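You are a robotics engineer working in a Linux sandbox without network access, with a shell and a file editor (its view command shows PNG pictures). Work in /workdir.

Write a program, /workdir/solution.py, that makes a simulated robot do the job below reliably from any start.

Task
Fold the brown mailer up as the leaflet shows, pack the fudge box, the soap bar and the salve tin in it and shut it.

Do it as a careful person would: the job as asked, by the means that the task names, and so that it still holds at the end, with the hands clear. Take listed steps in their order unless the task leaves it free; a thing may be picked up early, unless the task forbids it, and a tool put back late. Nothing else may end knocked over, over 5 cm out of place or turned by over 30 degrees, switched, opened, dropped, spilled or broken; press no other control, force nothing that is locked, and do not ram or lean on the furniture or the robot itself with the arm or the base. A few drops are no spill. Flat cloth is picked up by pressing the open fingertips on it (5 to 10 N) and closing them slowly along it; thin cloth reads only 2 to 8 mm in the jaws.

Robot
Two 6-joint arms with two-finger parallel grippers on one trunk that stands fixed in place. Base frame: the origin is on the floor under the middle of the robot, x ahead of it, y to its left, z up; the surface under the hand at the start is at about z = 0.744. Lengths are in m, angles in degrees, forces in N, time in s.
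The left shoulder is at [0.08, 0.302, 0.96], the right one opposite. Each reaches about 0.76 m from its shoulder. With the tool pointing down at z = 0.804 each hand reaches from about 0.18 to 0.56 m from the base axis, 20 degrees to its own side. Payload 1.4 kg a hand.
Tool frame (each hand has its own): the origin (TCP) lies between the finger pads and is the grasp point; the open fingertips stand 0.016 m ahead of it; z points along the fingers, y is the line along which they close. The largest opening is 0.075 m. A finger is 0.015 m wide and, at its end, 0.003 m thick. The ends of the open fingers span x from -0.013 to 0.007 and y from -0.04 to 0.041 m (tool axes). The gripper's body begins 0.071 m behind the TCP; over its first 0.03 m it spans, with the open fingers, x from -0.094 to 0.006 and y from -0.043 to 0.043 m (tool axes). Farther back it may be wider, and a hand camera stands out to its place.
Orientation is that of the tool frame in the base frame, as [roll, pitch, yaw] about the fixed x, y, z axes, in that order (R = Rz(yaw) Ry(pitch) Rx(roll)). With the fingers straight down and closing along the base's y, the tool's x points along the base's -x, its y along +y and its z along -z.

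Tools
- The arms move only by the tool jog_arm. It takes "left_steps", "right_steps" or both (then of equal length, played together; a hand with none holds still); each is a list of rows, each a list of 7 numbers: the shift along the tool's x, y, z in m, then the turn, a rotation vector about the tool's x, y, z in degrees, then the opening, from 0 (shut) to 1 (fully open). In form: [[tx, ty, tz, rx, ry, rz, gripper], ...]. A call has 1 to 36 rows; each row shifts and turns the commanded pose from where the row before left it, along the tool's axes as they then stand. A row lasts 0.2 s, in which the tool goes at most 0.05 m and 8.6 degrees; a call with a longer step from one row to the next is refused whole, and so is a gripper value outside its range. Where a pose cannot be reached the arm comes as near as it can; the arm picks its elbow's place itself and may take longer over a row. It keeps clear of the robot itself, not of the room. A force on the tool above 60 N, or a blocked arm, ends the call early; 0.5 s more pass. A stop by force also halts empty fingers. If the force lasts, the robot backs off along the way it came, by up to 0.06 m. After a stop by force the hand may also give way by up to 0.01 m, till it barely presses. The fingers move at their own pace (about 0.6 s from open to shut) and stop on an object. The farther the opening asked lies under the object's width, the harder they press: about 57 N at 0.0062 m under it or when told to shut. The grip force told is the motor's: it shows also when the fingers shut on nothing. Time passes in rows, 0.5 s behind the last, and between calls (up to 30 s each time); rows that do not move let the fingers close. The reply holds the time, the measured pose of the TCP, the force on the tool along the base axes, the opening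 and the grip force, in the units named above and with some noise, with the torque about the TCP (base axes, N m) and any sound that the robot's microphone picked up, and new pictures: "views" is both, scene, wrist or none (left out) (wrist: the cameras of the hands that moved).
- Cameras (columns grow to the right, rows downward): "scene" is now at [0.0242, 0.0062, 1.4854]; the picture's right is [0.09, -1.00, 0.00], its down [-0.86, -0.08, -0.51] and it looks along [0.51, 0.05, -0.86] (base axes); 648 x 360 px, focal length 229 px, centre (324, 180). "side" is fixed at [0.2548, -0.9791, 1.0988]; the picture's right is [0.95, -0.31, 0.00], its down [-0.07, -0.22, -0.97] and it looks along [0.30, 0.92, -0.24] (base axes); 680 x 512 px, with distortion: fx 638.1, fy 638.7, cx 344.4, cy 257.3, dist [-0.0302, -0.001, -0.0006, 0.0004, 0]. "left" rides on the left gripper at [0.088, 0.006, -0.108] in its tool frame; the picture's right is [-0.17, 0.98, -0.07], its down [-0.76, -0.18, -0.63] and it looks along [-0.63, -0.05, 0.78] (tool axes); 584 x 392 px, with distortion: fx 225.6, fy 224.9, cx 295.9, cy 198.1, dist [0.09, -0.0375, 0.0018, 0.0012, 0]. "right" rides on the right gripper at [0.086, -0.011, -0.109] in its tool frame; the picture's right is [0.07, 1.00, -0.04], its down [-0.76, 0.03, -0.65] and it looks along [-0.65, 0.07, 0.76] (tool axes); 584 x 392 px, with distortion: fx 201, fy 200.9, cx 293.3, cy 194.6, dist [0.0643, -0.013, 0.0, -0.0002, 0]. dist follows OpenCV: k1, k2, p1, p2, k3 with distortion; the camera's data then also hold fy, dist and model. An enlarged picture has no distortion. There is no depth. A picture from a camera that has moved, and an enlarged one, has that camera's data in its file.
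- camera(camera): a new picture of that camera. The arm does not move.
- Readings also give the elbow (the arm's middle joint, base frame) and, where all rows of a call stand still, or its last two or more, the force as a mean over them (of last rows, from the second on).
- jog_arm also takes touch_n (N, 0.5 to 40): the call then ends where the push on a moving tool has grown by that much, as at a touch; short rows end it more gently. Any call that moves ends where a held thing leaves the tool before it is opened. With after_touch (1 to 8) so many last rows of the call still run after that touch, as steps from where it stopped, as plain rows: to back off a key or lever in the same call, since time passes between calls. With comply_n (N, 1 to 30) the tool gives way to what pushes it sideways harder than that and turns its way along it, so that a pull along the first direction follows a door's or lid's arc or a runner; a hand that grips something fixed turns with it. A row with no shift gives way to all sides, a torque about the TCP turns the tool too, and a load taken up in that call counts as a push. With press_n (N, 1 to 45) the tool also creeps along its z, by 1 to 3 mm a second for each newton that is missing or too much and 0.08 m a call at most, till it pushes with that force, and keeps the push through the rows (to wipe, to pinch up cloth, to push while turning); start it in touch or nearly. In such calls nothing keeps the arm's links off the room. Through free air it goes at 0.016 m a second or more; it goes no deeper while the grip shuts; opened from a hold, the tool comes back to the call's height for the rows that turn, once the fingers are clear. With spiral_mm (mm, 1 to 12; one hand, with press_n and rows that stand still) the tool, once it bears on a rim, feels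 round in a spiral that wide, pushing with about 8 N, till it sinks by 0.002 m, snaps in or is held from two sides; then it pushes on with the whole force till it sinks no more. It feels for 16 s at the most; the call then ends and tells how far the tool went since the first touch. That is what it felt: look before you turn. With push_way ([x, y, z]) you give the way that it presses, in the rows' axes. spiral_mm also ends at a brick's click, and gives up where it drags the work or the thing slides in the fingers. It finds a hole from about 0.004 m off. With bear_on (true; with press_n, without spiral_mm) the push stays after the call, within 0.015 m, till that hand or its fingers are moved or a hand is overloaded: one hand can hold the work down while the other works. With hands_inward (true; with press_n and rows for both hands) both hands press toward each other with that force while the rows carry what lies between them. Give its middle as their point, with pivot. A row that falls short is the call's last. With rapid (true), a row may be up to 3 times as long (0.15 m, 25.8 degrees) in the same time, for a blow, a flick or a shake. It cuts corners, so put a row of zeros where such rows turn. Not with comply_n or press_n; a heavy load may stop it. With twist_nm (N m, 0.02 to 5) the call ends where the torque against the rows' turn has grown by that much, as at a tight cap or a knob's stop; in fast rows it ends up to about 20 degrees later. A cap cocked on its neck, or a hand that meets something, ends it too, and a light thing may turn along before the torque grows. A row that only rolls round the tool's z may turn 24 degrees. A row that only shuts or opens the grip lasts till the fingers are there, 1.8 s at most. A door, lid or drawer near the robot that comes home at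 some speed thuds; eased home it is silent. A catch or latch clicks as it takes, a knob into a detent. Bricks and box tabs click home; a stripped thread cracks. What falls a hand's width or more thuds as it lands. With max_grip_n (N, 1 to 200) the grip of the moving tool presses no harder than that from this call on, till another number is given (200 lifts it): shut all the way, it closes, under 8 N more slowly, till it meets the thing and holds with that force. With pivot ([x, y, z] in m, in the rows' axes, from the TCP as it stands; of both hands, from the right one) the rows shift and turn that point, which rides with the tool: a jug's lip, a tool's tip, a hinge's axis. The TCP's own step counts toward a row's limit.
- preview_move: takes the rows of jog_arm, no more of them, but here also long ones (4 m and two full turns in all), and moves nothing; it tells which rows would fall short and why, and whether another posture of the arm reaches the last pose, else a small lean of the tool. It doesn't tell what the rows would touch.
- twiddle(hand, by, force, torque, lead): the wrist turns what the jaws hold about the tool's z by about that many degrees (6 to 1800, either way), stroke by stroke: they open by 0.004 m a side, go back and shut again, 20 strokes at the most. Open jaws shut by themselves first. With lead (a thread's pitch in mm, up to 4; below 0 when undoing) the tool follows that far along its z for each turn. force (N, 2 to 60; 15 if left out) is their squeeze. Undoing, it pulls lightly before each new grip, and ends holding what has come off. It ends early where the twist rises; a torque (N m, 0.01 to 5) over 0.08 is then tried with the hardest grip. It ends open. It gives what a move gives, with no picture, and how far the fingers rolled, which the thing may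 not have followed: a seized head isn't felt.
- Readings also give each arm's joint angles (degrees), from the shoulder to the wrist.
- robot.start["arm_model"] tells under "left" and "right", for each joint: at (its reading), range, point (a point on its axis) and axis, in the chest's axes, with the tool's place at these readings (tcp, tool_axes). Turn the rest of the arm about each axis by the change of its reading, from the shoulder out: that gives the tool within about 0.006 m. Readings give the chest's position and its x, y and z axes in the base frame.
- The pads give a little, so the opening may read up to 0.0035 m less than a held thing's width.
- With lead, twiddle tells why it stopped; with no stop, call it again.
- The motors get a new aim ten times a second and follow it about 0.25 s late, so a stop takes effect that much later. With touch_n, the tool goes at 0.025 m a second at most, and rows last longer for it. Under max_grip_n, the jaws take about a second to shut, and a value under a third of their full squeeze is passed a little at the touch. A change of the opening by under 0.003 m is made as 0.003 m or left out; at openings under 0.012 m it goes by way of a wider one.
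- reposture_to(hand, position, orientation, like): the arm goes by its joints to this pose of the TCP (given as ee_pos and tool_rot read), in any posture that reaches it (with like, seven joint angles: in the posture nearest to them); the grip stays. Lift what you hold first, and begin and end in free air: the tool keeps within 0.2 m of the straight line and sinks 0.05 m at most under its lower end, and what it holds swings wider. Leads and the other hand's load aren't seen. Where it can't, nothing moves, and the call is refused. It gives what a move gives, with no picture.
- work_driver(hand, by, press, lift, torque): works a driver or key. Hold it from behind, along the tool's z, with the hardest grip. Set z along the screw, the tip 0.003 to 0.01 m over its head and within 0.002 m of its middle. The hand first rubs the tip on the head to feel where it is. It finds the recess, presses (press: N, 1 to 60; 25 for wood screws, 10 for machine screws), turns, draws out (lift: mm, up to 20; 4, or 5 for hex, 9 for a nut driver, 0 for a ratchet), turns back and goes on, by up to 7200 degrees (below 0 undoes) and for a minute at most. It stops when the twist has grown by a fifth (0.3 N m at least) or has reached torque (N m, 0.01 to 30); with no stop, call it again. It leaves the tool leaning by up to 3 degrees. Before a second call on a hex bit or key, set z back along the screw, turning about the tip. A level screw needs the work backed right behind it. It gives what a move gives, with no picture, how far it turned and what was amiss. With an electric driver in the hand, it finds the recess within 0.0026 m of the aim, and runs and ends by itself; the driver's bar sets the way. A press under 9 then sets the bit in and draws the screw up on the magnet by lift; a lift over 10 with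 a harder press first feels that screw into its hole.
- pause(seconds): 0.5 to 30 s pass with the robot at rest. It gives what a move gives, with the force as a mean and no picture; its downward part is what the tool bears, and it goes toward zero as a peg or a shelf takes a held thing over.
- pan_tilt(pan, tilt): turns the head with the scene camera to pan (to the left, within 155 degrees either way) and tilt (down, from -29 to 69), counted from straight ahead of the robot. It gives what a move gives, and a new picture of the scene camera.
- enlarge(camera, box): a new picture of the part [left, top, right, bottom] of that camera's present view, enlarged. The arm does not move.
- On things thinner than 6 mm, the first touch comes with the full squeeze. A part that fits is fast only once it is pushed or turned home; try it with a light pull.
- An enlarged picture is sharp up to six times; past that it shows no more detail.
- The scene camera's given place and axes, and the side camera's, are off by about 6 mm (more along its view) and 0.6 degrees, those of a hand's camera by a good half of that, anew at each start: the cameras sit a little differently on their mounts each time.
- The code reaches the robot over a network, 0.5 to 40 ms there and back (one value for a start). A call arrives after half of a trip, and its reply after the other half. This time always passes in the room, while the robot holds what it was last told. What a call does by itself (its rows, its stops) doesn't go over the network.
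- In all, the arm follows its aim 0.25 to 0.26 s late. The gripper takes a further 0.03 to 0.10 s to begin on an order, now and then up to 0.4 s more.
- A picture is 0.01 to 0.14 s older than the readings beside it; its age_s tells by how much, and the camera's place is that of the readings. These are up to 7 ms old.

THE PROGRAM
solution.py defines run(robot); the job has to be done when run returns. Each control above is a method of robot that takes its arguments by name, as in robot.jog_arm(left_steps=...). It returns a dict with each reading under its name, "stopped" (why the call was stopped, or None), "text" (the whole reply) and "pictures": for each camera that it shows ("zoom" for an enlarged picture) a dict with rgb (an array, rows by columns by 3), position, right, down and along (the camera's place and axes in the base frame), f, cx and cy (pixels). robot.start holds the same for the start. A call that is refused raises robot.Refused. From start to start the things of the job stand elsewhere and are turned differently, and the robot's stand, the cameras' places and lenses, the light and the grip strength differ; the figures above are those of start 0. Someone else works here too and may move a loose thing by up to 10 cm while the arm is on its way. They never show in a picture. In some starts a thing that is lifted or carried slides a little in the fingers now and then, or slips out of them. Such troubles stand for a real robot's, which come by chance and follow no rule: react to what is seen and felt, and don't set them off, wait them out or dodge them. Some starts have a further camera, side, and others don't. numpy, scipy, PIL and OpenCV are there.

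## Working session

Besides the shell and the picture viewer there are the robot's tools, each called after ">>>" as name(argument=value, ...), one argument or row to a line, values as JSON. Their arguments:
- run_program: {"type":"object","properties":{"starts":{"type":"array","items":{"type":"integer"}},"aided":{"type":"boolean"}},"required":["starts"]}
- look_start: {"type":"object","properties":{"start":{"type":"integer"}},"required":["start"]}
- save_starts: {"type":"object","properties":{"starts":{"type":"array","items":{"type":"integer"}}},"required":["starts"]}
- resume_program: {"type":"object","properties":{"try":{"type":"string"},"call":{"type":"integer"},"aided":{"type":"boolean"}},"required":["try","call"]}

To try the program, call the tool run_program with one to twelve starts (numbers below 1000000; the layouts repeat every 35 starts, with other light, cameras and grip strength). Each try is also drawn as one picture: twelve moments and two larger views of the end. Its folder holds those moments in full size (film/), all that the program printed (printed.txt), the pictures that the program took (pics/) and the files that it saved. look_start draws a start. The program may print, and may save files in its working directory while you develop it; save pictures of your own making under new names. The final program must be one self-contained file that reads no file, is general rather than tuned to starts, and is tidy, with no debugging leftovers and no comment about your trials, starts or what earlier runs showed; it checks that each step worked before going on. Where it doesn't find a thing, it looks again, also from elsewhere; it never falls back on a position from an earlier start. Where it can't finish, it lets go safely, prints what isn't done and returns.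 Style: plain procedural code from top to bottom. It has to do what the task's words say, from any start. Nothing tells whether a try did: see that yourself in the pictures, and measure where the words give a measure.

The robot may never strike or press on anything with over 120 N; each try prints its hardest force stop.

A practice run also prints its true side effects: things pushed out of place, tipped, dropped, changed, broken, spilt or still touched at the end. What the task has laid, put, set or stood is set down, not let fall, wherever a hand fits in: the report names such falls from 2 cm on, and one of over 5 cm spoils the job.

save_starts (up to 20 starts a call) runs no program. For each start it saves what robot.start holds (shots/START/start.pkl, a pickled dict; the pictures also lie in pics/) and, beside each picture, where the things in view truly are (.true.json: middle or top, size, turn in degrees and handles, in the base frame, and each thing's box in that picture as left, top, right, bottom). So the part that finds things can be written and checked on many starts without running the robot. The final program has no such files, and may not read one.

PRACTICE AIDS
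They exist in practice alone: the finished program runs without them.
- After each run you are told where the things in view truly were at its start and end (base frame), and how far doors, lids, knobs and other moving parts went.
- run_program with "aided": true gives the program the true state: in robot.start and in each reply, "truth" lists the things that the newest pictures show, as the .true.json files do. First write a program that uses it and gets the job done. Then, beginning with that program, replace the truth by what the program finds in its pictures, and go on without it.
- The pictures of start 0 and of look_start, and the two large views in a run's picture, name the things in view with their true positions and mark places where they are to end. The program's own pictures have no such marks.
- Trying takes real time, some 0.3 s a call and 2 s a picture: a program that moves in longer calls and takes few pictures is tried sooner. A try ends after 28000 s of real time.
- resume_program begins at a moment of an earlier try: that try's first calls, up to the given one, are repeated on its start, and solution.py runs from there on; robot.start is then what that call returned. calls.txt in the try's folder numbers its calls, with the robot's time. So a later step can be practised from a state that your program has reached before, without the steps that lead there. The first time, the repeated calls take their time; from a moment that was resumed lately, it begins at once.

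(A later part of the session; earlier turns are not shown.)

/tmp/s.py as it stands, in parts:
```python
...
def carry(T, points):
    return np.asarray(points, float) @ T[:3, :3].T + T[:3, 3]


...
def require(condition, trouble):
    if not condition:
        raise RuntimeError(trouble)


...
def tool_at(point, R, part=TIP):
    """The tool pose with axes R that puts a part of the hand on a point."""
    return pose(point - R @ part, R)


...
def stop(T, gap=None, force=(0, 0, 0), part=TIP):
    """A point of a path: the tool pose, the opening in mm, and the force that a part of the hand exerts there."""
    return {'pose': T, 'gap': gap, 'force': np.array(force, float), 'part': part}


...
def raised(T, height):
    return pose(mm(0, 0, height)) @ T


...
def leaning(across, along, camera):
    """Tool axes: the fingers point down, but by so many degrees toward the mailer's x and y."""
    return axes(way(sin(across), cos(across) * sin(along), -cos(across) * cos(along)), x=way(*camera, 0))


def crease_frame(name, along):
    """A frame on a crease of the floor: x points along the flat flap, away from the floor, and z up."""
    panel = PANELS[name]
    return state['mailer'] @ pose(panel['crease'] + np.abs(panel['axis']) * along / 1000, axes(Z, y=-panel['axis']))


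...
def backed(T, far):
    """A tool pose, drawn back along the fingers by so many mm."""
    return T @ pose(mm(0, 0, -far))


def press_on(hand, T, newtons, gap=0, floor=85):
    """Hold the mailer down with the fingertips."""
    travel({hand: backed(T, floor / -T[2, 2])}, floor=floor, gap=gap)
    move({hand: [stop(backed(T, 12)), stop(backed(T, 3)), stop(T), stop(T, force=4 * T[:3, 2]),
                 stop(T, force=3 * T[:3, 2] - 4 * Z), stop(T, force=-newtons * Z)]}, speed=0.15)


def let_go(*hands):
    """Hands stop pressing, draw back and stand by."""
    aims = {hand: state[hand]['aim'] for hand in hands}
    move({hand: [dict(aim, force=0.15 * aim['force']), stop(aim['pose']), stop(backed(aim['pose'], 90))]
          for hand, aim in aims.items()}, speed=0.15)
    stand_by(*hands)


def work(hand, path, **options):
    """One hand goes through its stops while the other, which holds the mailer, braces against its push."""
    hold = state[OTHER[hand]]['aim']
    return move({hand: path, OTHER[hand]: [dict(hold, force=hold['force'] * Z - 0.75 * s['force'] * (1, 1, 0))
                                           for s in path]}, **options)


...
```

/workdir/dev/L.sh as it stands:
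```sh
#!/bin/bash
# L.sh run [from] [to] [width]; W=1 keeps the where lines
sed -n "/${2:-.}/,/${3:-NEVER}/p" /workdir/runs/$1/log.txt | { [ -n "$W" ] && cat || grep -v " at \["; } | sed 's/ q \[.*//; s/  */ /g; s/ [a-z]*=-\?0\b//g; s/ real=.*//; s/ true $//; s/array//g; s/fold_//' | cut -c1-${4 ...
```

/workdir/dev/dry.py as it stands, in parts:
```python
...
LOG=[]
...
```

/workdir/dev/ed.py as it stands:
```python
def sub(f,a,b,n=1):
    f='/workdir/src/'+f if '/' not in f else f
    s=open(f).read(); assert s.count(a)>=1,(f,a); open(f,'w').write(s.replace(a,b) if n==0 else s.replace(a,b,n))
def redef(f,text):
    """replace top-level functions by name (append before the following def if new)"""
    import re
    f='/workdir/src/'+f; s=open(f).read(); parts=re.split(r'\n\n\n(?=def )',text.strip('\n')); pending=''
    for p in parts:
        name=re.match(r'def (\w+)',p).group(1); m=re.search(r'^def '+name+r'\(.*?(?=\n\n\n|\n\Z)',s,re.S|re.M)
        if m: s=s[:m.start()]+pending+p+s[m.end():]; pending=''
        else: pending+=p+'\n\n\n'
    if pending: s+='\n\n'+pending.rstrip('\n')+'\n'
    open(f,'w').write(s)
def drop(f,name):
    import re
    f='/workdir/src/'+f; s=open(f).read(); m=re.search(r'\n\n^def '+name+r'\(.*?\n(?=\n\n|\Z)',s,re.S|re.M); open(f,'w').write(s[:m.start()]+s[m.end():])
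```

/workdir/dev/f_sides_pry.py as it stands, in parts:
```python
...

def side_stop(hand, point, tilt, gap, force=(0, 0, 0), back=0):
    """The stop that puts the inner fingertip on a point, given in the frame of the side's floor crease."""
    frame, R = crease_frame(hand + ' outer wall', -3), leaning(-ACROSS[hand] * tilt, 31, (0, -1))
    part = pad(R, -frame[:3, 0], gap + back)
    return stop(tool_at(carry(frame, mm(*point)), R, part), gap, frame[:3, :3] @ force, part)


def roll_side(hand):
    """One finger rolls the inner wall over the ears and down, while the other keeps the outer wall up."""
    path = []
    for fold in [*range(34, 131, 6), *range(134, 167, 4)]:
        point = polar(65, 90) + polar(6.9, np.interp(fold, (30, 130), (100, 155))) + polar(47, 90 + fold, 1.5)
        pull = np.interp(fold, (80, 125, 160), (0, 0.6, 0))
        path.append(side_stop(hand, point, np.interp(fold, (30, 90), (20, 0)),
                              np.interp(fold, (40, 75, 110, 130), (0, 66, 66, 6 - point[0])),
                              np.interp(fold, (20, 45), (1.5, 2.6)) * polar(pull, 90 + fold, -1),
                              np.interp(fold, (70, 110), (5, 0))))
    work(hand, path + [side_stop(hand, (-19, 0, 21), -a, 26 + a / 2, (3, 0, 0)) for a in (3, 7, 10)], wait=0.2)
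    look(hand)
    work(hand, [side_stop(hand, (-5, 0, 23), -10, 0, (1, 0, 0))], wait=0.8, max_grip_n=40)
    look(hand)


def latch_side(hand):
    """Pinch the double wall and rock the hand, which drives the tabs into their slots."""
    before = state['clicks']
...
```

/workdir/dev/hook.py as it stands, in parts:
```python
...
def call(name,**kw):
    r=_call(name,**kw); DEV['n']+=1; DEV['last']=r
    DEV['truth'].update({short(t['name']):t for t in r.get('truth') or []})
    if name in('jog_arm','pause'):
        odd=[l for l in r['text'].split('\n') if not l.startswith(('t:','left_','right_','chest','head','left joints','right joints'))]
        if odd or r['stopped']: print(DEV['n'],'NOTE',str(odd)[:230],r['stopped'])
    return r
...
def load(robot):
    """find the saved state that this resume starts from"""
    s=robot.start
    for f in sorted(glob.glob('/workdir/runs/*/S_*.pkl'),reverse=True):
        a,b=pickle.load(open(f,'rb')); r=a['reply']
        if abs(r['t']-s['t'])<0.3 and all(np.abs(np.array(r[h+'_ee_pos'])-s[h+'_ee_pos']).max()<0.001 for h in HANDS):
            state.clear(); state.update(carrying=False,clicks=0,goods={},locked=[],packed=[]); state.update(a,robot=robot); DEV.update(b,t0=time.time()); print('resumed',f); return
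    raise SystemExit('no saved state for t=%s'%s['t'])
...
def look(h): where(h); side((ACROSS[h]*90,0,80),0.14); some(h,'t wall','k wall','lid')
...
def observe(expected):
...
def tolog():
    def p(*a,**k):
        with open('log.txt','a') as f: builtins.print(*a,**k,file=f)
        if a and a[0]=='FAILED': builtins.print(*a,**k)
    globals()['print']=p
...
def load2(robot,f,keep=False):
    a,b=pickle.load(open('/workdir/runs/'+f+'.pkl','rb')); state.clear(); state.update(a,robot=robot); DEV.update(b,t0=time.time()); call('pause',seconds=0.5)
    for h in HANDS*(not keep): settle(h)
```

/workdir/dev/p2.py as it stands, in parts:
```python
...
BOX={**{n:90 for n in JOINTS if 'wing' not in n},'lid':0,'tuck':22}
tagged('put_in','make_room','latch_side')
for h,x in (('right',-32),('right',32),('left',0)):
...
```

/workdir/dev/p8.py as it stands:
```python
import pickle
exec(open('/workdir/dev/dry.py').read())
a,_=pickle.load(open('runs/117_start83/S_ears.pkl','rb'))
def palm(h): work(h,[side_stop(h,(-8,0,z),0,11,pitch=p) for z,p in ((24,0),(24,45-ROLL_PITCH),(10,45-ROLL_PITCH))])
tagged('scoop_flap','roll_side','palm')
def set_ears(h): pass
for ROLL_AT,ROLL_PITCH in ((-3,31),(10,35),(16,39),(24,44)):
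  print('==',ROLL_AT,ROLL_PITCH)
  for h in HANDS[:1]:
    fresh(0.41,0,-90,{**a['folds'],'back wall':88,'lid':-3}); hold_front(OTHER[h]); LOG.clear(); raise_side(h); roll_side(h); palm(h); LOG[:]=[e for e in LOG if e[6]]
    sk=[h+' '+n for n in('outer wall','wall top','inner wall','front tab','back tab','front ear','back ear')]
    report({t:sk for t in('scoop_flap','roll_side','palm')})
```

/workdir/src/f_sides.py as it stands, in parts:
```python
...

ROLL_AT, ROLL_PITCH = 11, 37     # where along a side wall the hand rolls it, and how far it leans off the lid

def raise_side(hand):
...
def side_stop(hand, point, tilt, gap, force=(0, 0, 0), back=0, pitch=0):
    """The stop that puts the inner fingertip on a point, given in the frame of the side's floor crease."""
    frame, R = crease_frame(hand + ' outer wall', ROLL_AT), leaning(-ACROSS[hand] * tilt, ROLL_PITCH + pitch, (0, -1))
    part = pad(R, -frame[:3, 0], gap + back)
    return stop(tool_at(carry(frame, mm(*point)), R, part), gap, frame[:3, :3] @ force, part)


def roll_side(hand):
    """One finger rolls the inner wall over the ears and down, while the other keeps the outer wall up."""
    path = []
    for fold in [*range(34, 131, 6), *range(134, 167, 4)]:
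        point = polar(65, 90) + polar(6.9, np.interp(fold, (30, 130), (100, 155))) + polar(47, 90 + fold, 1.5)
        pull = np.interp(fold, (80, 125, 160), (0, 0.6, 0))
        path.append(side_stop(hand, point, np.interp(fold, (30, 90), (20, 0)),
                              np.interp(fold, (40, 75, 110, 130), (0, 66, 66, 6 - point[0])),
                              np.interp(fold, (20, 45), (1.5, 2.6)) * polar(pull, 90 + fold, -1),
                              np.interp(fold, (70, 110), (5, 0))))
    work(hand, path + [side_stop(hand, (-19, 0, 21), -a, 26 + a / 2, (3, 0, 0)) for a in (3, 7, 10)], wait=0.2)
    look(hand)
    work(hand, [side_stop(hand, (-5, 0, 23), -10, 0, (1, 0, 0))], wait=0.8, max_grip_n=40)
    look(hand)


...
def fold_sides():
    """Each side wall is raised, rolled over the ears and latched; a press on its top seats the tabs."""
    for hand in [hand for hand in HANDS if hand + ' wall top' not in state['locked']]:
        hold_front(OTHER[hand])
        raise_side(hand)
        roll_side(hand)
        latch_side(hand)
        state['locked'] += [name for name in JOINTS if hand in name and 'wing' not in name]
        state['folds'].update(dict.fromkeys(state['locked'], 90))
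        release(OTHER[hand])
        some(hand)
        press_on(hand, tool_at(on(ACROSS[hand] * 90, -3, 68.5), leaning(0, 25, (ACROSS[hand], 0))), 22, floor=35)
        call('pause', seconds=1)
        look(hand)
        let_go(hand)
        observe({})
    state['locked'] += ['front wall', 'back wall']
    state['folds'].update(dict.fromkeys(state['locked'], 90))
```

View /workdir/pics/m.png

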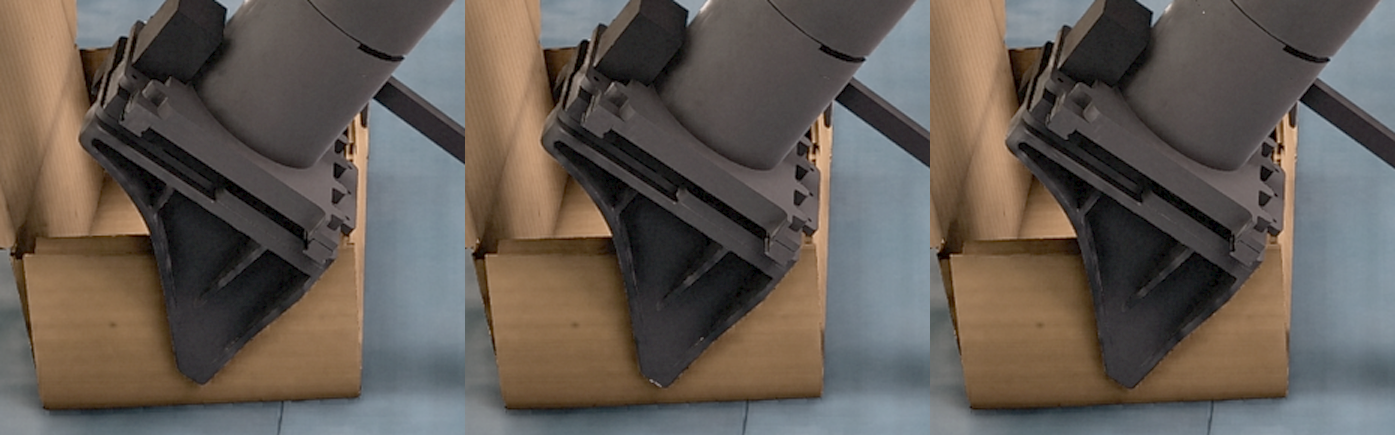

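```bash
cd /workdir && python3 - <<'E'
import glob,pickle,re
for d in sorted(glob.glob('runs/11[57]_*')):
    o=d[5:].replace('_start','_')
    L=open(d+'/log.txt').read().split('\n')
    for f in sorted(glob.glob(d+'/V_*raise_side.pkl'))[:3]:
        v=pickle.load(open(f,'rb')); h='left' if 'left outer wall' in v['expected'] else 'right'; n=int(f.split('V_')[1][:3])
        i=[k for k,l in enumerate(L) if l.startswith(f'raise_side {n} ')][0]
        g=lambda l:'/'.join((re.search(h[0]+k+r'=(-?\d+)',l) or [0,'?'])[1] for k in('ow','wt','iw'))
        o+=f" | {h[0]} lift {g(L[i-1])} scoop "+'/'.join(f"{v['folds'][h+' '+k]:.0f}" for k in('outer wall','wall top','inner wall'))+f" roll {g(L[i+2])}"
    print(o)
E
```

```text
Traceback (most recent call last):
  File "<stdin>", line 7, in <module>
IndexError: list index out of range
```

```bash
cd /workdir && cat > dev/lead.py <<'E'
import glob,pickle,re,sys
for d in sorted(glob.glob('runs/'+sys.argv[1])):
    o=d[5:].replace('_start','_')
    L=open(d+'/log.txt').read().split('\n'); I=[k for k,l in enumerate(L) if l.startswith('raise_side ')]
    for i,f in zip(I,sorted(glob.glob(d+'/V_*raise_side.pkl'))[:3]):
        v=pickle.load(open(f,'rb')); h='left' if 'left outer wall' in v['expected'] else 'right'
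        g=lambda l:'/'.join((re.search(h[0]+k+r'=(-?\d+)',l) or [0,'?'])[1] for k in('ow','wt','iw'))
        o+=f" | {h[0]} lift {g(L[i-1])} scoop "+'/'.join(f"{v['folds'][h+' '+k]:.0f}" for k in('outer wall','wall top','inner wall'))+f" roll {g(L[i+2])}"
    print(o)
E
python3 dev/lead.py '11[57]_*'
```

```text
115_70 | l lift -0/4/22 scoop 80/12/38 roll 90/30/132 | r lift 10/2/2 scoop 90/14/11 roll 90/90/73
115_71 | l lift 0/5/25 scoop 81/12/40 roll 90/29/133 | r lift 1/10/4 scoop 88/23/10 roll 89/95/68
115_72 | l lift -0/11/8 scoop 87/20/15 roll 89/83/84 | r lift 0/7/12 scoop 88/15/21 roll 90/94/67
115_73 | l lift 0/6/22 scoop 82/12/34 roll 90/29/133 | r lift -0/6/14 scoop 89/13/23 roll 90/32/131
117_74 | l lift -0/4/24 scoop 82/11/39 roll 90/30/132 | r lift -0/2/26 scoop 82/9/41 roll 90/32/131
117_75 | l lift ?/?/? scoop 87/18/18 roll ?/?/? | r lift ?/?/? scoop 82/10/37 roll ?/?/?
117_76 | l lift 1/6/20 scoop 83/13/32 roll 90/23/136
117_77 | l lift -0/3/26 scoop 82/9/43 roll 90/19/137
117_78 | l lift 1/-0/-0 scoop 1/-0/-0 roll ?/?/? | l lift 1/?/? scoop 1/-0/-0 roll 11/1/1 | l lift 11/1/1 scoop 90/14/12 roll 89/78/92
117_79 | l lift 0/4/24 scoop 82/11/38 roll 90/32/132 | r lift 0/10/6 scoop 86/23/14 roll 90/92/70
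117_80 | l lift 0/3/26 scoop 82/10/40 roll 90/26/134
117_81 | l lift -0/4/24 scoop 82/10/37 roll 90/30/132 | r lift 8/5/4 scoop 90/14/12 roll 90/94/68
117_82 | l lift 0/6/23 scoop 81/13/37 roll 90/24/135
117_83 | l lift -0/4/25 scoop 80/11/41 roll 90/34/129
117_85 | l lift ?/?/? scoop 81/10/41 roll ?/?/? | r lift ?/?/? scoop 89/24/8 roll ?/?/?
117_86 | l lift 0/4/24 scoop 82/10/38 roll 90/26/134 | r lift -0/12/10 scoop 86/22/17 roll 90/92/70
```

```bash
cd /workdir && cat > solution.py <<'E'
exec(open('/workdir/dev/hook.py').read())
def run(robot):
    tolog(); load2(robot,'118_start83/S_rolled',True); hand='left'
    work(hand, [side_stop(hand, (-9, 0, 26), 0, 13, (1, 0, 0), pitch=9)], wait=0.4); look(hand)
    for z,f in ((20,5),(17,10),(17,16)):
        work(hand, [side_stop(hand, (-9, 0, z), 0, 13, (0, 0, -f), pitch=9)], wait=0.4); look(hand)
    work(hand, [side_stop(hand, (-4, 0, 17), 0, 0, (0, 0, -16), pitch=9)], wait=1.2, max_grip_n=7); look(hand)
    for z,f in ((17,20),(17,24)):
        work(hand, [side_stop(hand, (-4, 0, z), 0, 0, (0, 0, -f), pitch=9)], wait=0.6); look(hand)
    work(hand, [side_stop(hand, (-9, 0, 17), 0, 13, (0, 0, -20), pitch=9)], wait=0.6); look(hand)
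E
```

```text
(no output)
```

>>> resume_program(
  try="118_start83",
  call=261,
  aided=true,
)

```text
start 83: the program ran to its end; ended at 415 s after 36 calls; force stops 0; side effects: farm box front is still touched; farm box right front ear is still touched; farm box left side is still touched; farm box left roll is still touched; picture: runs/120_start83/film.png
truly, at the start (base frame, m): brown mailer middle [0.442, -0.123, 0.749], turned 12.0 degrees; fudge box middle [0.301, 0.318, 0.758], turned 84.0 degrees; brown mailer inside top [0.441, -0.119, 0.75], turned 12.0 degrees; soap bar middle [0.468, 0.259, 0.757], turned -89.0 degrees; salve tin middle [0.555, -0.322, 0.756], turned -10.0 degrees; brown mailer tuck flap middle [0.388, 0.139, 0.749], turned to -0.0 degrees (shut 90.0, open 0.0); brown mailer left lid wing middle [0.296, 0.033, 0.749], turned to 0.0 degrees (shut 90.0, open 0.0); brown mailer left wall top middle [0.278, -0.157, 0.749], turned to -0.0 degrees (shut 90.0, open 0.0); brown mailer lid middle [0.405, 0.055, 0.749], turned to -0.0 degrees (shut 90.0, open 0.0); brown mailer left outer wall middle [0.313, -0.15, 0.749], turned to -0.0 degrees (shut 90.0, open 0.0); brown mailer left inner wall middle [0.243, -0.164, 0.749], turned to -0.0 degrees (shut 90.0, open 0.0); brown mailer left front ear middle [0.341, -0.236, 0.749], turned to -0.0 degrees (shut 90.0, open 0.0); brown mailer left back ear middle [0.305, -0.059, 0.749], turned to 0.0 degrees (shut 90.0, open 0.0); brown mailer back wall middle [0.423, -0.033, 0.749], turned to -0.0 degrees (shut 90.0, open 0.0); brown mailer right lid wing middle [0.514, 0.077, 0.749], turned to 0.0 degrees (shut 90.0, open 0.0); brown mailer front wall middle [0.46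, -0.213, 0.749], turned to 0.0 degrees (shut 90.0, open 0.0)
truly, at the end (base frame, m): brown mailer middle [0.418, -0.01, 0.75], turned -92.0 degrees; fudge box middle [0.324, 0.392, 0.758], turned 84.0 degrees; brown mailer inside top [0.422, -0.01, 0.751], turned -92.0 degrees; soap bar middle [0.566, 0.405, 0.757], turned -68.0 degrees; brown mailer left outer wall middle [0.421, 0.089, 0.782], turned to 89.8 degrees (shut 90.0, open 0.0); brown mailer left inner wall middle [0.42, 0.082, 0.785], turned to 108.9 degrees (shut 90.0, open 0.0); brown mailer left front ear middle [0.388, 0.086, 0.781], turned to 89.6 degrees (shut 90.0, open 0.0); brown mailer left wall top middle [0.42, 0.086, 0.816], turned to 69.8 degrees (shut 90.0, open 0.0); brown mailer left back ear middle [0.456, 0.084, 0.783], turned to 89.5 degrees (shut 90.0, open 0.0); brown mailer right front ear middle [0.368, -0.126, 0.78], turned to 29.6 degrees (shut 90.0, open 0.0); brown mailer front wall middle [0.358, -0.008, 0.781], turned to 89.3 degrees (shut 90.0, open 0.0); brown mailer right outer wall middle [0.414, -0.141, 0.75], turned to 0.1 degrees (shut 90.0, open 0.0); brown mailer right back ear middle [0.451, -0.105, 0.783], turned to 90.1 degrees (shut 90.0, open 0.0); brown mailer right wall top middle [0.413, -0.176, 0.75], turned to -0.3 degrees (shut 90.0, open 0.0); brown mailer back wall middle [0.48, -0.011, 0.783], turned to 84.6 degrees (shut 90.0, open 0.0); brown mailer left lid wing middle [0.494, 0.099, 0.872], turned to -0.0 degrees (shut 90.0, open 0.0)
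truly, parts that move: brown mailer tuck flap turns from 90 (shut) to 0 (open) degrees: -0 at the start, -0 to -0 on the way, -0 at the end; brown mailer left lid wing turns from 90 (shut) to 0 (open) degrees: 0 at the start, 0 to 0 on the way, -0 at the end; brown mailer left wall top turns from 90 (shut) to 0 (open) degrees: -0 at the start, -0 to 70.6 on the way, 69.8 at the end; brown mailer lid turns from 90 (shut) to 0 (open) degrees: -0 at the start, -0 to -0 on the way, -0 at the end; brown mailer left outer wall turns from 90 (shut) to 0 (open) degrees: -0 at the start, -0 to 90.4 on the way, 89.8 at the end; brown mailer left inner wall turns from 90 (shut) to 0 (open) degrees: -0 at the start, -0 to 129.4 on the way, 108.9 at the end; brown mailer left front ear turns from 90 (shut) to 0 (open) degrees: -0 at the start, -0 to 90.8 on the way, 89.6 at the end; brown mailer left back ear turns from 90 (shut) to 0 (open) degrees: 0 at the start, 0 to 90 on the way, 89.5 at the end
```

```bash
cd /workdir && W=1 dev/L.sh 120_start83
```

```text
263 left at [-88. 11.9 28.1] err [1.3 0.9 0.6] F [-2.2 -1.7 2.8] gap 14.3
 lwt=45 l=-3 low=90 liw=126 lfe=90 lbe=90 bw=85 fw=91
267 left at [-87.8 10.4 23.2] err [ 1.5 -0.6 1.7] F [ 0.5 1.3 -7.6] gap 13.6
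 lwt=49 l=-3 low=90 liw=124 lfe=90 lbe=90 bw=85 fw=91
271 left at [-87. 7.8 19. ] err [ 2.3 -3.2 0.5] F [ 1.7 -0. -15.2] gap 13.3
 lwt=53 l=-3 low=90 liw=122 lfe=90 lbe=90 bw=85 fw=91
275 NOTE ['stopped in row 1 (left hand): the held thing left the tool; the commanded pose is now the measured one'] stopped in row 1 (left hand): the held thing left the 
278 left at [-88.3 3.9 13. ] err [ 1. -7.1 -5.5] F [ -0.3 -0.8 -20.4] gap 12.9
 lwt=68 l=-3 low=90 liw=109 lfe=90 lbe=90 bw=85 fw=91
282 left at [-95.3 3.9 12.8] err [-1. -7.1 -5.7] F [ 1.3 -0.5 -21.9] gap 8.8
 lwt=70 l=-3 low=90 liw=110 lfe=90 lbe=90 bw=85 fw=90
286 left at [-95.7 2.3 11.4] err [-1.4 -8.7 -7.1] F [ 0.5 -2.5 -23.4] gap 8.8
 lwt=70 l=-3 low=90 liw=110 lfe=90 lbe=90 bw=85 fw=89
290 left at [-96.8 0.5 7.1] err [ -2.5 -10.5 -11.4] F [ 0.1 -3.1 -23.8] gap 8.8
 lwt=71 l=-3 low=90 liw=110 lfe=90 lbe=90 bw=85 fw=89
294 left at [-88.5 2.2 11.7] err [ 0.8 -8.8 -6.8] F [ -2.7 -2.5 -22.9] gap 12.6
 lwt=70 l=-3 low=90 liw=109 lfe=90 lbe=90 bw=85 fw=89
```

```bash
cd /workdir && cat > solution.py <<'E'
exec(open('/workdir/dev/hook.py').read())
def palm_stop(hand, y, z, gap, newtons, tilt=0):
    s = ACROSS[hand]
    R = leaning(s * tilt, 46, (0, -1))
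    return stop(tool_at(on(s * (95.5 - max(0, gap - 9) / 2), y, z), R), gap, way(0, 0.08 * newtons, -newtons), mm(6, 0, -71))
def run(robot):
    tolog(); load2(robot,'118_start83/S_rolled',True); hand='left'
    work(hand, [side_stop(hand, (-9, 0, 26), 0, 13, (1, 0, 0), pitch=4),palm_stop(hand,28,26,13,0)], wait=0.4); look(hand)
    for z,f in ((20,5),(17,10),(17,16)):
        work(hand, [palm_stop(hand,30,z,13,f)], wait=0.4); look(hand)
    work(hand, [palm_stop(hand,30,17,0,16)], wait=1.2, max_grip_n=7); look(hand)
    for z,f in ((17,20),(17,26)):
        work(hand, [palm_stop(hand,30,z,0,f)], wait=0.6); look(hand)
    work(hand, [palm_stop(hand,30,z,13,f)], wait=0.6); look(hand)
E
```

```text
(no output)
```

>>> resume_program(
  try="118_start83",
  call=261,
  aided=true,
)

```text
start 83: the program ran to its end; ended at 416 s after 36 calls; force stops 0; side effects: farm box front is still touched; farm box right front ear is still touched; farm box left side is still touched; farm box left roll is still touched; picture: runs/121_start83/film.png
truly, at the start (base frame, m): brown mailer middle [0.442, -0.123, 0.749], turned 12.0 degrees; fudge box middle [0.301, 0.318, 0.758], turned 84.0 degrees; brown mailer inside top [0.441, -0.119, 0.75], turned 12.0 degrees; soap bar middle [0.468, 0.259, 0.757], turned -89.0 degrees; salve tin middle [0.555, -0.322, 0.756], turned -10.0 degrees; brown mailer tuck flap middle [0.388, 0.139, 0.749], turned to -0.0 degrees (shut 90.0, open 0.0); brown mailer left lid wing middle [0.296, 0.033, 0.749], turned to 0.0 degrees (shut 90.0, open 0.0); brown mailer left wall top middle [0.278, -0.157, 0.749], turned to -0.0 degrees (shut 90.0, open 0.0); brown mailer lid middle [0.405, 0.055, 0.749], turned to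 -0.0 degrees (shut 90.0, open 0.0); brown mailer left outer wall middle [0.313, -0.15, 0.749], turned to -0.0 degrees (shut 90.0, open 0.0); brown mailer left inner wall middle [0.243, -0.164, 0.749], turned to -0.0 degrees (shut 90.0, open 0.0); brown mailer left front ear middle [0.341, -0.236, 0.749], turned to -0.0 degrees (shut 90.0, open 0.0); brown mailer left back ear middle [0.305, -0.059, 0.749], turned to 0.0 degrees (shut 90.0, open 0.0); brown mailer back wall middle [0.423, -0.033, 0.749], turned to -0.0 degrees (shut 90.0, open 0.0); brown mailer right lid wing middle [0.514, 0.077, 0.749], turned to 0.0 degrees (shut 90.0, open 0.0); brown mailer front wall middle [0.46, -0.213, 0.749], turned to 0.0 degrees (shut 90.0, open 0.0)
truly, at the end (base frame, m): brown mailer middle [0.421, -0.01, 0.749], turned -93.0 degrees; fudge box middle [0.324, 0.392, 0.758], turned 84.0 degrees; brown mailer inside top [0.425, -0.01, 0.75], turned -93.0 degrees; soap bar middle [0.566, 0.405, 0.757], turned -68.0 degrees; brown mailer left inner wall middle [0.426, 0.082, 0.782], turned to 89.2 degrees (shut 90.0, open 0.0); brown mailer left outer wall middle [0.426, 0.089, 0.782], turned to 89.5 degrees (shut 90.0, open 0.0); brown mailer left back ear middle [0.461, 0.084, 0.782], turned to 89.5 degrees (shut 90.0, open 0.0); brown mailer left front ear middle [0.392, 0.087, 0.781], turned to 89.5 degrees (shut 90.0, open 0.0); brown mailer left wall top middle [0.426, 0.086, 0.814], turned to 91.2 degrees (shut 90.0, open 0.0); brown mailer right front ear middle [0.369, -0.125, 0.78], turned to 29.6 degrees (shut 90.0, open 0.0); brown mailer front wall middle [0.361, -0.007, 0.781], turned to 88.8 degrees (shut 90.0, open 0.0); brown mailer right outer wall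 middle [0.414, -0.14, 0.749], turned to 0.0 degrees (shut 90.0, open 0.0); brown mailer right back ear middle [0.451, -0.106, 0.782], turned to 90.1 degrees (shut 90.0, open 0.0); brown mailer right wall top middle [0.413, -0.176, 0.749], turned to -0.3 degrees (shut 90.0, open 0.0); brown mailer back wall middle [0.482, -0.013, 0.781], turned to 85.6 degrees (shut 90.0, open 0.0); brown mailer left lid wing middle [0.498, 0.098, 0.871], turned to -0.0 degrees (shut 90.0, open 0.0)
truly, parts that move: brown mailer tuck flap turns from 90 (shut) to 0 (open) degrees: -0 at the start, -0 to -0 on the way, -0 at the end; brown mailer left lid wing turns from 90 (shut) to 0 (open) degrees: 0 at the start, 0 to 0 on the way, -0 at the end; brown mailer left wall top turns from 90 (shut) to 0 (open) degrees: -0 at the start, -0 to 91.2 on the way, 91.2 at the end; brown mailer lid turns from 90 (shut) to 0 (open) degrees: -0 at the start, -0 to -0 on the way, -0 at the end; brown mailer left outer wall turns from 90 (shut) to 0 (open) degrees: -0 at the start, -0 to 90.4 on the way, 89.5 at the end; brown mailer left inner wall turns from 90 (shut) to 0 (open) degrees: -0 at the start, -0 to 129.4 on the way, 89.2 at the end; brown mailer left front ear turns from 90 (shut) to 0 (open) degrees: -0 at the start, -0 to 90.8 on the way, 89.5 at the end; brown mailer left back ear turns from 90 (shut) to 0 (open) degrees: 0 at the start, 0 to 90 on the way, 89.5 at the end
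```

```bash
cd /workdir && W=1 dev/L.sh 121_start83
```

```text
263 left at [-87. 15.7 25.9] err [ 0. -12.3 -0.1] F [ 1. 5.7 -6.2] gap 14.3
 lwt=46 l=-3 low=90 liw=126 lfe=90 lbe=90 bw=85 fw=91
267 left at [-94.1 -47.6 75.2] err [-0.6 -8.8 1.2] F [ 2.5 7.9 -11.3] gap 13.9
 lwt=50 l=-3 low=90 liw=124 lfe=90 lbe=90 bw=85 fw=91
271 left at [-94.2 -48.1 73.8] err [-0.7 -9.3 2.8] F [ 0.5 7.9 -20.5] gap 13.3
 lwt=52 l=-3 low=90 liw=122 lfe=90 lbe=90 bw=85 fw=91
275 NOTE ['stopped in row 3 (left hand): the held thing left the tool; the commanded pose is now the measured one'] stopped in row 3 (left hand): the held thing left the 
278 left at [-93.7 -46.7 71.9] err [-0.2 -7.9 1. ] F [ 1.5 8.7 -23.6] gap 13.3
 lwt=63 l=-3 low=90 liw=113 lfe=90 lbe=90 bw=85 fw=91
282 left at [-95.7 -46.1 71.4] err [-0.2 -7.3 0.5] F [ -0.8 7.1 -21.6] gap 9.2
 lwt=74 l=-3 low=90 liw=106 lfe=90 lbe=90 bw=85 fw=89
286 left at [-95.7 -46.5 70.5] err [-0.2 -7.7 -0.4] F [ -1.7 6.8 -24.9] gap 9.2
 lwt=75 l=-3 low=90 liw=105 lfe=90 lbe=90 bw=85 fw=89
290 left at [-98. -50.1 65. ] err [ -2.5 -11.3 -6. ] F [ -2.2 5.9 -27. ] gap 9.2
 lwt=79 l=-3 low=90 liw=102 lfe=90 lbe=90 bw=85 fw=89
294 NOTE ['heard: click, click'] None
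294 left at [-95.2 -48.9 64.4] err [ -1.7 -10.1 -6.6] F [ -1.3 5. -27. ] gap 13.3
 lwt=91 l=-3 low=90 liw=89 lfe=90 lbe=90 bw=86 fw=89
```

```bash
cd /workdir; python3 - <<'E'
exec(open('/workdir/dev/ed.py').read())
sub('f_sides.py','ROLL_AT, ROLL_PITCH = 11, 37','ROLL_AT, ROLL_PITCH = 20, 40')
redef('f_sides.py','''def side_stop(hand, point, tilt, gap, force=(0, 0, 0), back=0):
    """The stop that puts the inner fingertip on a point, given in the frame of the side's floor crease."""
    frame, R = crease_frame(hand + ' outer wall', ROLL_AT), leaning(-ACROSS[hand] * tilt, ROLL_PITCH + 2, (0, -1))
    part = pad(R, -frame[:3, 0], gap + back)
    return stop(tool_at(carry(frame, mm(*point)), R, part), gap, frame[:3, :3] @ force, part)


def latch_side(hand):
    """The palm presses on the wall's top while the fingers shut and open again, which leads the tabs into their slots."""
    def palm(gap, newtons, tilt=0, height=17):
        tip = on(ACROSS[hand] * (95.5 - max(0, gap - 9) / 2), ROLL_AT + 9, height)
        return stop(tool_at(tip, leaning(ACROSS[hand] * tilt, 46, (0, -1))), gap, newtons * way(0, 0.06, -1), mm(6, 0, -71))

    before = state['clicks']
    work(hand, [side_stop(hand, (-9, 0, 24), 0, 13, (1, 0, 0)), palm(13, 4, height=21), palm(13, 10)])
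    for grip, shutting, pressing, tilt in ((9, 20, 25, 0), (18, 24, 27, 0), (9, 10, 28, 0), (30, 24, 30, 5), (12, 14, 32, -3)):
        if state['clicks'] < before + 2:
            work(hand, [palm(13, shutting), palm(13, shutting), palm(0, shutting, tilt)], wait=1.2, max_grip_n=grip)
            look(hand)
            work(hand, [palm(0, pressing), palm(14, pressing)], wait=1.4)
            look(hand)
    free = palm(26, 0, height=26)
    work(hand, [palm(26, 3), free, stop(raised(backed(free['pose'], 40), 45))], max_grip_n=200)
    require(state['clicks'] > before, f'the tabs of the {hand} wall did not click home')
''')
sub('f_sides.py','''    work(hand, [side_stop(hand, (-5, 0, 23), -10, 0, (1, 0, 0))], wait=0.8, max_grip_n=40)
    look(hand)
''','')
sub('f_sides.py','''        press_on(hand, tool_at(on(ACROSS[hand] * 90, -3, 68.5), leaning(0, 25, (ACROSS[hand], 0))), 22, floor=35)
        call('pause', seconds=1)
        look(hand)
        let_go(hand)
        observe({})
''','')
sub('f_sides.py',"rolled over the ears and latched; a press on its top seats the tabs.","rolled over the ears and latched.")
s=open('dev/p8.py').read().replace("'palm')","'latch_side')").replace("palm(h); LOG","state['clicks']=0; require=lambda *a:None; latch_side(h); LOG").replace("((-3,31),(10,35),(16,39),(24,44))","((20,40),)"); open('dev/p8.py','w').write(s)
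E
python3 dev/p8.py | grep left; W=1 dev/L.sh 117_start78 "SAVED laid" "SAVED front" 110 | head -24; dev/L.sh 117_start78 "SAVED laid" "SAVED front" 110 | tail -14
```

```text
scoop_flap left 26 leeway 37 [-1, 25, 138, -24, 62, 20] hands 78 table 11 {}
roll_side left 30 leeway 45 [29, 13, 130, -8, 90, 38] hands 28 table 25 {'tuck': 8}
latch_side left 111 leeway 18 [36, 40, 133, -7, 113, 27] hands 39 table 7 {'front wall': 11, 'ARM left inner wall': 3, 'ARM left front tab': 1}
85 blank [377. -20.] -12.4 | SAVED laid at call 87 t=126
94 58 84 right at [ 23.9 -63.4 61.2] err [ 3.9 31.6 6. ] F [0.7 1.1 0.8] gap 74.9
98 58 83 right at [ 25.2 -64.7 61.2] err [ 5.2 30.3 6. ] F [1. 1. 0.7] gap 74.9
102 58 83 right at [ 23.5 -64.6 59.6] err [ 3.5 30.4 4.5] F [0.7 0.8 0.6] gap 74.9
106 58 83 right at [ 25.2 -64.4 59.7] err [ 5.2 30.6 4.5] F [0.4 1.1 1.1] gap 74.9
front_wall 111 t=177 moved 0,0,0.0 lfe=-26 rfe=-2 | err -0.1,-0.3,-0.0 true
119 58 84 right at [ 24.3 -63. 61. ] err [ 4.3 32. 5.9] F [1.1 1.2 0.5] gap 74.9
123 58 83 right at [ 24.1 -63.7 59.6] err [ 4.1 31.3 4.4] F [0.1 0.9 0.6] gap 74.9
127 58 85 right at [ 25.4 -61.9 61.2] err [ 5.4 33. 6. ] F [-0.5 0.1 0.6] gap 74.9
131 58 84 right at [ 23.7 -62.9 59.1] err [ 3.7 32.1 3.9] F [-0.1 0.2 1.7] gap 74.9
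front_wall 136 t=226 moved -0,-1,0.0 lfe=-28 rfe=-2 | err -0.4,-0.8,-0.1 true
144 58 84 right at [ 24.9 -63.3 60.3] err [ 4.9 31.6 5.1] F [1.2 1.1 0.5] gap 74.9
148 58 83 right at [ 23.7 -63.4 58.4] err [ 3.7 31.5 3.3] F [0.2 0.7 1.3] gap 74.9
152 58 84 right at [ 23.7 -63.4 60.3] err [ 3.7 31.6 5.1] F [-0.1 0.6 1.1] gap 74.9
156 58 84 right at [ 24. -63.6 59.9] err [ 4. 31.4 4.7] F [0.3 1. 1.1] gap 74.9
front_wall 161 t=275 moved 0,0,0.0 lfe=-28 rfe=-2 | err -0.4,-0.8,-0.1 true
169 58 84 right at [ 25.8 -62.7 60.6] err [ 5.8 32.2 5.4] F [0. 0.4 1.1] gap 74.9
173 58 85 right at [ 24.8 -62.2 61.8] err [ 4.8 32.8 6.7] F [1.4 1.5 0.8] gap 74.9
177 58 85 right at [ 24.8 -61.9 60.5] err [ 4.8 33.1 5.3] F [0.2 0.4 0.8] gap 74.9
181 58 85 right at [ 23.6 -62.1 59.5] err [ 3.6 32.9 4.3] F [0. 0.5 1.3] gap 74.9
front_wall 186 t=323 moved 0,0,0.0 lfe=-29 | err -0.5,-0.7,-0.1 true
194 58 85 right at [ 25.6 -62.3 60.6] err [ 5.6 32.7 5.4] F [0.8 0.7 0.7] gap 74.9
198 58 86 right at [ 25.1 -61.3 59.4] err [ 5.1 33.6 4.2] F [-0.2 0.8 1.3] gap 74.9
202 58 85 right at [ 25.8 -62.3 59.2] err [ 5.8 32.6 4. ] F [0.5 0.9 0.8] gap 74.9
85 blank [377. -20.] -12.4 | SAVED laid at call 87 t=126
front_wall 111 t=177 moved 0,0,0.0 lfe=-26 rfe=-2 | err -0.1,-0.3,-0.0 true
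front_wall 136 t=226 moved -0,-1,0.0 lfe=-28 rfe=-2 | err -0.4,-0.8,-0.1 true
front_wall 161 t=275 moved 0,0,0.0 lfe=-28 rfe=-2 | err -0.4,-0.8,-0.1 true
front_wall 186 t=323 moved 0,0,0.0 lfe=-29 | err -0.5,-0.7,-0.1 true
front_wall 211 t=372 moved 0,-0,0.0 lfe=-28 rfe=-2 | err -0.5,-1.0,-0.1 true
FAILED front 212 t=372 RuntimeError('the front wall does not stay up') ['front_wall:175']
Trouble in raising the front wall: the front wall does not stay up
run 219 t=378 moved 0,0,0.0 lfe=-28 lbe=-2 low=2 | err -0.8,0.1,-12.7
 fw=28
 fw=159 lfe=-72 rfe=-72
front_wall 250 t=429 moved 0,0,0.0 fw=92 lfe=-40 rfe=-40 | err -0.4,-0.7,-0.1
SAVED front at call 252 t=431
```

```bash
cd /workdir && dev/L.sh 117_start75 "SAVED clear" "SAVED laid" 190 | grep -v SAVED | sed 's/RuntimeError.*//'; dev/L.sh 117_start85 "SAVED front" "SAVED back" 240; head -3 runs/117_start78/log.txt | cut -c1-150
```

```text
67 blank [412. -58.] 144.3 | 67 t=106 push ('right', ([435., 89.]), 131.2)
76 blank [437. 84.] 131.7 | 76 t=119 push ('left', ([513., 67.]), 92.2)
86 blank [522. 75.] 97.1 | 86 t=134 push ('right', ([451., 32.]), 58.4)
96 blank [436. 54.] 65.2 | 96 t=149 push ('left', ([394., -22.]), 34.0)
105 blank [438. 50.] 64.0 | 105 t=164 push ('left', ([394., -25.]), 32.7)
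107 NOTE ['stops so far: 1, the hardest at 60 N', 'stopped in row 10 (left hand): the force on the tool passed its limit at 60 N (the readings are from after the stop); the commanded pose is
FAILED laid 108 t=171 
Trouble in laying it square: an arm was stopped on its way
111 NOTE ['stops so far: 1, the hardest at 60 N'] None
112 NOTE ['stops so far: 1, the hardest at 60 N'] None
113 NOTE ['stops so far: 1, the hardest at 60 N'] None
114 NOTE ['stops so far: 1, the hardest at 60 N'] None
115 NOTE ['stops so far: 1, the hardest at 60 N'] None
117 blank [435. 45.] 62.3 | 117 t=181 push ('left', ([389., -29.]), 31.1)
118 NOTE ['stops so far: 1, the hardest at 60 N'] None
119 NOTE ['stops so far: 1, the hardest at 60 N'] None
120 NOTE ['stops so far: 1, the hardest at 60 N'] None
121 NOTE ['stops so far: 1, the hardest at 60 N'] None
123 blank [435. 45.] 62.3 | 123 t=194 push ('left', ([389., -29.]), 31.0)
124 NOTE ['stops so far: 1, the hardest at 60 N'] None
125 NOTE ['stops so far: 1, the hardest at 60 N'] None
126 NOTE ['stops so far: 1, the hardest at 60 N'] None
127 NOTE ['stops so far: 1, the hardest at 60 N'] None
129 blank [435. 45.] 62.3 | 129 t=204 push ('left', ([389., -29.]), 31.1)
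130 NOTE ['stops so far: 1, the hardest at 60 N'] None
131 NOTE ['stops so far: 1, the hardest at 60 N'] None
132 NOTE ['stops so far: 1, the hardest at 60 N'] None
133 NOTE ['stops so far: 1, the hardest at 60 N'] None
135 blank [435. 45.] 62.3 | 135 t=213 push ('left', ([389., -29.]), 31.0)
136 NOTE ['stops so far: 1, the hardest at 60 N'] None
137 NOTE ['stops so far: 1, the hardest at 60 N'] None
138 NOTE ['stops so far: 1, the hardest at 60 N'] None
139 NOTE ['stops so far: 1, the hardest at 60 N'] None
141 blank [435. 45.] 62.3 | 141 t=223 push ('left', ([389., -29.]), 31.0)
142 NOTE ['stops so far: 1, the hardest at 60 N'] None
143 NOTE ['stops so far: 1, the hardest at 60 N'] None
144 NOTE ['stops so far: 1, the hardest at 60 N'] None
145 NOTE ['stops so far: 1, the hardest at 60 N'] None
146 NOTE ['stops so far: 2, the hardest at 60 N', 'stopped in row 2 (left hand): the force on the tool passed its limit at 60 N (the readings are from after the stop); the commanded pose is 
FAILED laid 147 t=234 
Trouble in laying it square: an arm was stopped on its way
150 NOTE ['stops so far: 2, the hardest at 60 N'] None
151 NOTE ['stops so far: 2, the hardest at 60 N'] None
152 NOTE ['stops so far: 2, the hardest at 60 N'] None
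153 NOTE ['stops so far: 2, the hardest at 60 N'] None
154 NOTE ['stops so far: 2, the hardest at 60 N'] None
156 blank [413. 13.] 51.7 | 156 t=244 push ('left', ([436., -73.]), 22.1)
157 NOTE ['stops so far: 2, the hardest at 60 N'] None
158 NOTE ['stops so far: 2, the hardest at 60 N'] None
159 NOTE ['stops so far: 2, the hardest at 60 N'] None
160 NOTE ['stops so far: 2, the hardest at 60 N'] None
161 NOTE ['stops so far: 2, the hardest at 60 N'] None
162 NOTE ['stops so far: 2, the hardest at 60 N'] None
163 NOTE ['stops so far: 2, the hardest at 60 N'] None
165 blank [435. -42.] 37.3 | 165 t=259 push ('right', ([391., -21.]), 19.5)
166 NOTE ['stops so far: 2, the hardest at 60 N'] None
167 NOTE ['stops so far: 2, the hardest at 60 N'] None
168 NOTE ['stops so far: 2, the hardest at 60 N'] None
169 NOTE ['stops so far: 2, the hardest at 60 N'] None
170 NOTE ['stops so far: 2, the hardest at 60 N'] None
171 NOTE ['stops so far: 2, the hardest at 60 N'] None
173 blank [397. -10.] 23.3 | 173 t=272 push ('left', ([405., -64.]), 2.3)
174 NOTE ['stops so far: 2, the hardest at 60 N'] None
175 NOTE ['stops so far: 2, the hardest at 60 N'] None
176 NOTE ['stops so far: 2, the hardest at 60 N'] None
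177 NOTE ['stops so far: 2, the hardest at 60 N'] None
178 NOTE ['stops so far: 2, the hardest at 60 N'] None
179 NOTE ['stops so far: 2, the hardest at 60 N'] None
181 blank [402. -31.] 18.7 | 181 t=283 push ('left', ([407., -73.]), 2.5)
182 NOTE ['stops so far: 2, the hardest at 60 N'] None
183 NOTE ['stops so far: 2, the hardest at 60 N'] None
184 NOTE ['stops so far: 2, the hardest at 60 N'] None
185 NOTE ['stops so far: 2, the hardest at 60 N'] None
186 NOTE ['stops so far: 2, the hardest at 60 N'] None
187 NOTE ['stops so far: 2, the hardest at 60 N'] None
189 blank [405. -45.] 15.6 | 189 t=293 push ('left', ([415., -33.]), -8.4)
190 NOTE ['stops so far: 2, the hardest at 60 N'] None
191 NOTE ['stops so far: 2, the hardest at 60 N'] None
192 NOTE ['stops so far: 2, the hardest at 60 N'] None
193 NOTE ['stops so far: 2, the hardest at 60 N'] None
194 NOTE ['stops so far: 2, the hardest at 60 N'] None
195 NOTE ['stops so far: 2, the hardest at 60 N'] None
197 blank [428. -45.] -3.1 | 197 t=304 push ('right', ([392., -31.]), -10.8)
198 NOTE ['stops so far: 2, the hardest at 60 N'] None
199 NOTE ['stops so far: 2, the hardest at 60 N'] None
200 NOTE ['stops so far: 2, the hardest at 60 N'] None
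201 NOTE ['stops so far: 2, the hardest at 60 N'] None
202 NOTE ['stops so far: 2, the hardest at 60 N'] None
204 blank [390. -32.] -11.5 | 206 NOTE ['stops so far: 2, the hardest at 60 N'] None
SAVED front at call 167 t=256
back_wall 178 t=278 moved -1,2,-0.0 t=18 | err -1.0,-1.0,-0.0
181 NOTE ['stops so far: 1, the hardest at 83 N', 'stopped in row 5 (right hand): the force on the tool passed its limit at 83 N (the readings are from after the stop); the commanded pose is now the measured one'] stopped in row 5 (right ha
FAILED back 182 t=284 RuntimeError('an arm was stopped on its way') ['back_wall:210', 'press_on:37', 'move:52', 'move:267']
Trouble in raising the back wall: an arm was stopped on its way
185 NOTE ['stops so far: 1, the hardest at 83 N'] None
186 NOTE ['stops so far: 1, the hardest at 83 N'] None
187 NOTE ['stops so far: 1, the hardest at 83 N'] None
188 NOTE ['stops so far: 1, the hardest at 83 N'] None
189 NOTE ['stops so far: 1, the hardest at 83 N'] None
run 191 t=293 moved 0,0,-0.0 fw=94 bw=1 t=18 lfe=-45 lbe=4 low=9 lw=2 rfe=-38 rbe=4 row=3 rwt=-2 riw=-2 rw=2 | err -2.1,0.0,-12.9
193 NOTE ['stops so far: 1, the hardest at 83 N'] None
194 NOTE ['stops so far: 1, the hardest at 83 N'] None
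195 NOTE ['stops so far: 1, the hardest at 83 N'] None
196 NOTE ['stops so far: 1, the hardest at 83 N'] None
197 NOTE ['stops so far: 1, the hardest at 83 N'] None
198 NOTE ['stops so far: 1, the hardest at 83 N'] None
199 NOTE ['stops so far: 1, the hardest at 83 N'] None
200 NOTE ['stops so far: 1, the hardest at 83 N'] None
201 NOTE ['stops so far: 1, the hardest at 83 N'] None
202 NOTE ['stops so far: 1, the hardest at 83 N'] None
203 NOTE ['stops so far: 1, the hardest at 83 N'] None
204 NOTE ['stops so far: 1, the hardest at 83 N'] None
205 NOTE ['stops so far: 1, the hardest at 83 N'] None
206 NOTE ['stops so far: 1, the hardest at 83 N'] None
207 NOTE ['stops so far: 1, the hardest at 83 N'] None
208 NOTE ['stops so far: 1, the hardest at 83 N'] None
209 NOTE ['stops so far: 1, the hardest at 83 N'] None
210 NOTE ['stops so far: 1, the hardest at 83 N'] None
211 NOTE ['stops so far: 1, the hardest at 83 N'] None
212 NOTE ['stops so far: 1, the hardest at 83 N'] None
 rfe=-42 rbe=-30 t=16 fw=89 bw=150 lbe=-30 lfe=-42
215 NOTE ['stops so far: 1, the hardest at 83 N'] None
216 NOTE ['stops so far: 1, the hardest at 83 N'] None
217 NOTE ['stops so far: 1, the hardest at 83 N'] None
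back_wall 219 t=341 moved 9,-3,4.0 fw=88 bw=89 lbe=-16 rbe=11 | err -2.1,-0.8,0.2
221 NOTE ['stops so far: 1, the hardest at 83 N'] None
SAVED back at call 221 t=343
20 blank [367.  45.] 1.3 | left 12 rms [1.  0.6 0.8]
35 blank [367.  45.] 1.3 | right 12 rms [1.  0.7 0.7]
SAVED cal at call 37 t=68 real=104
```

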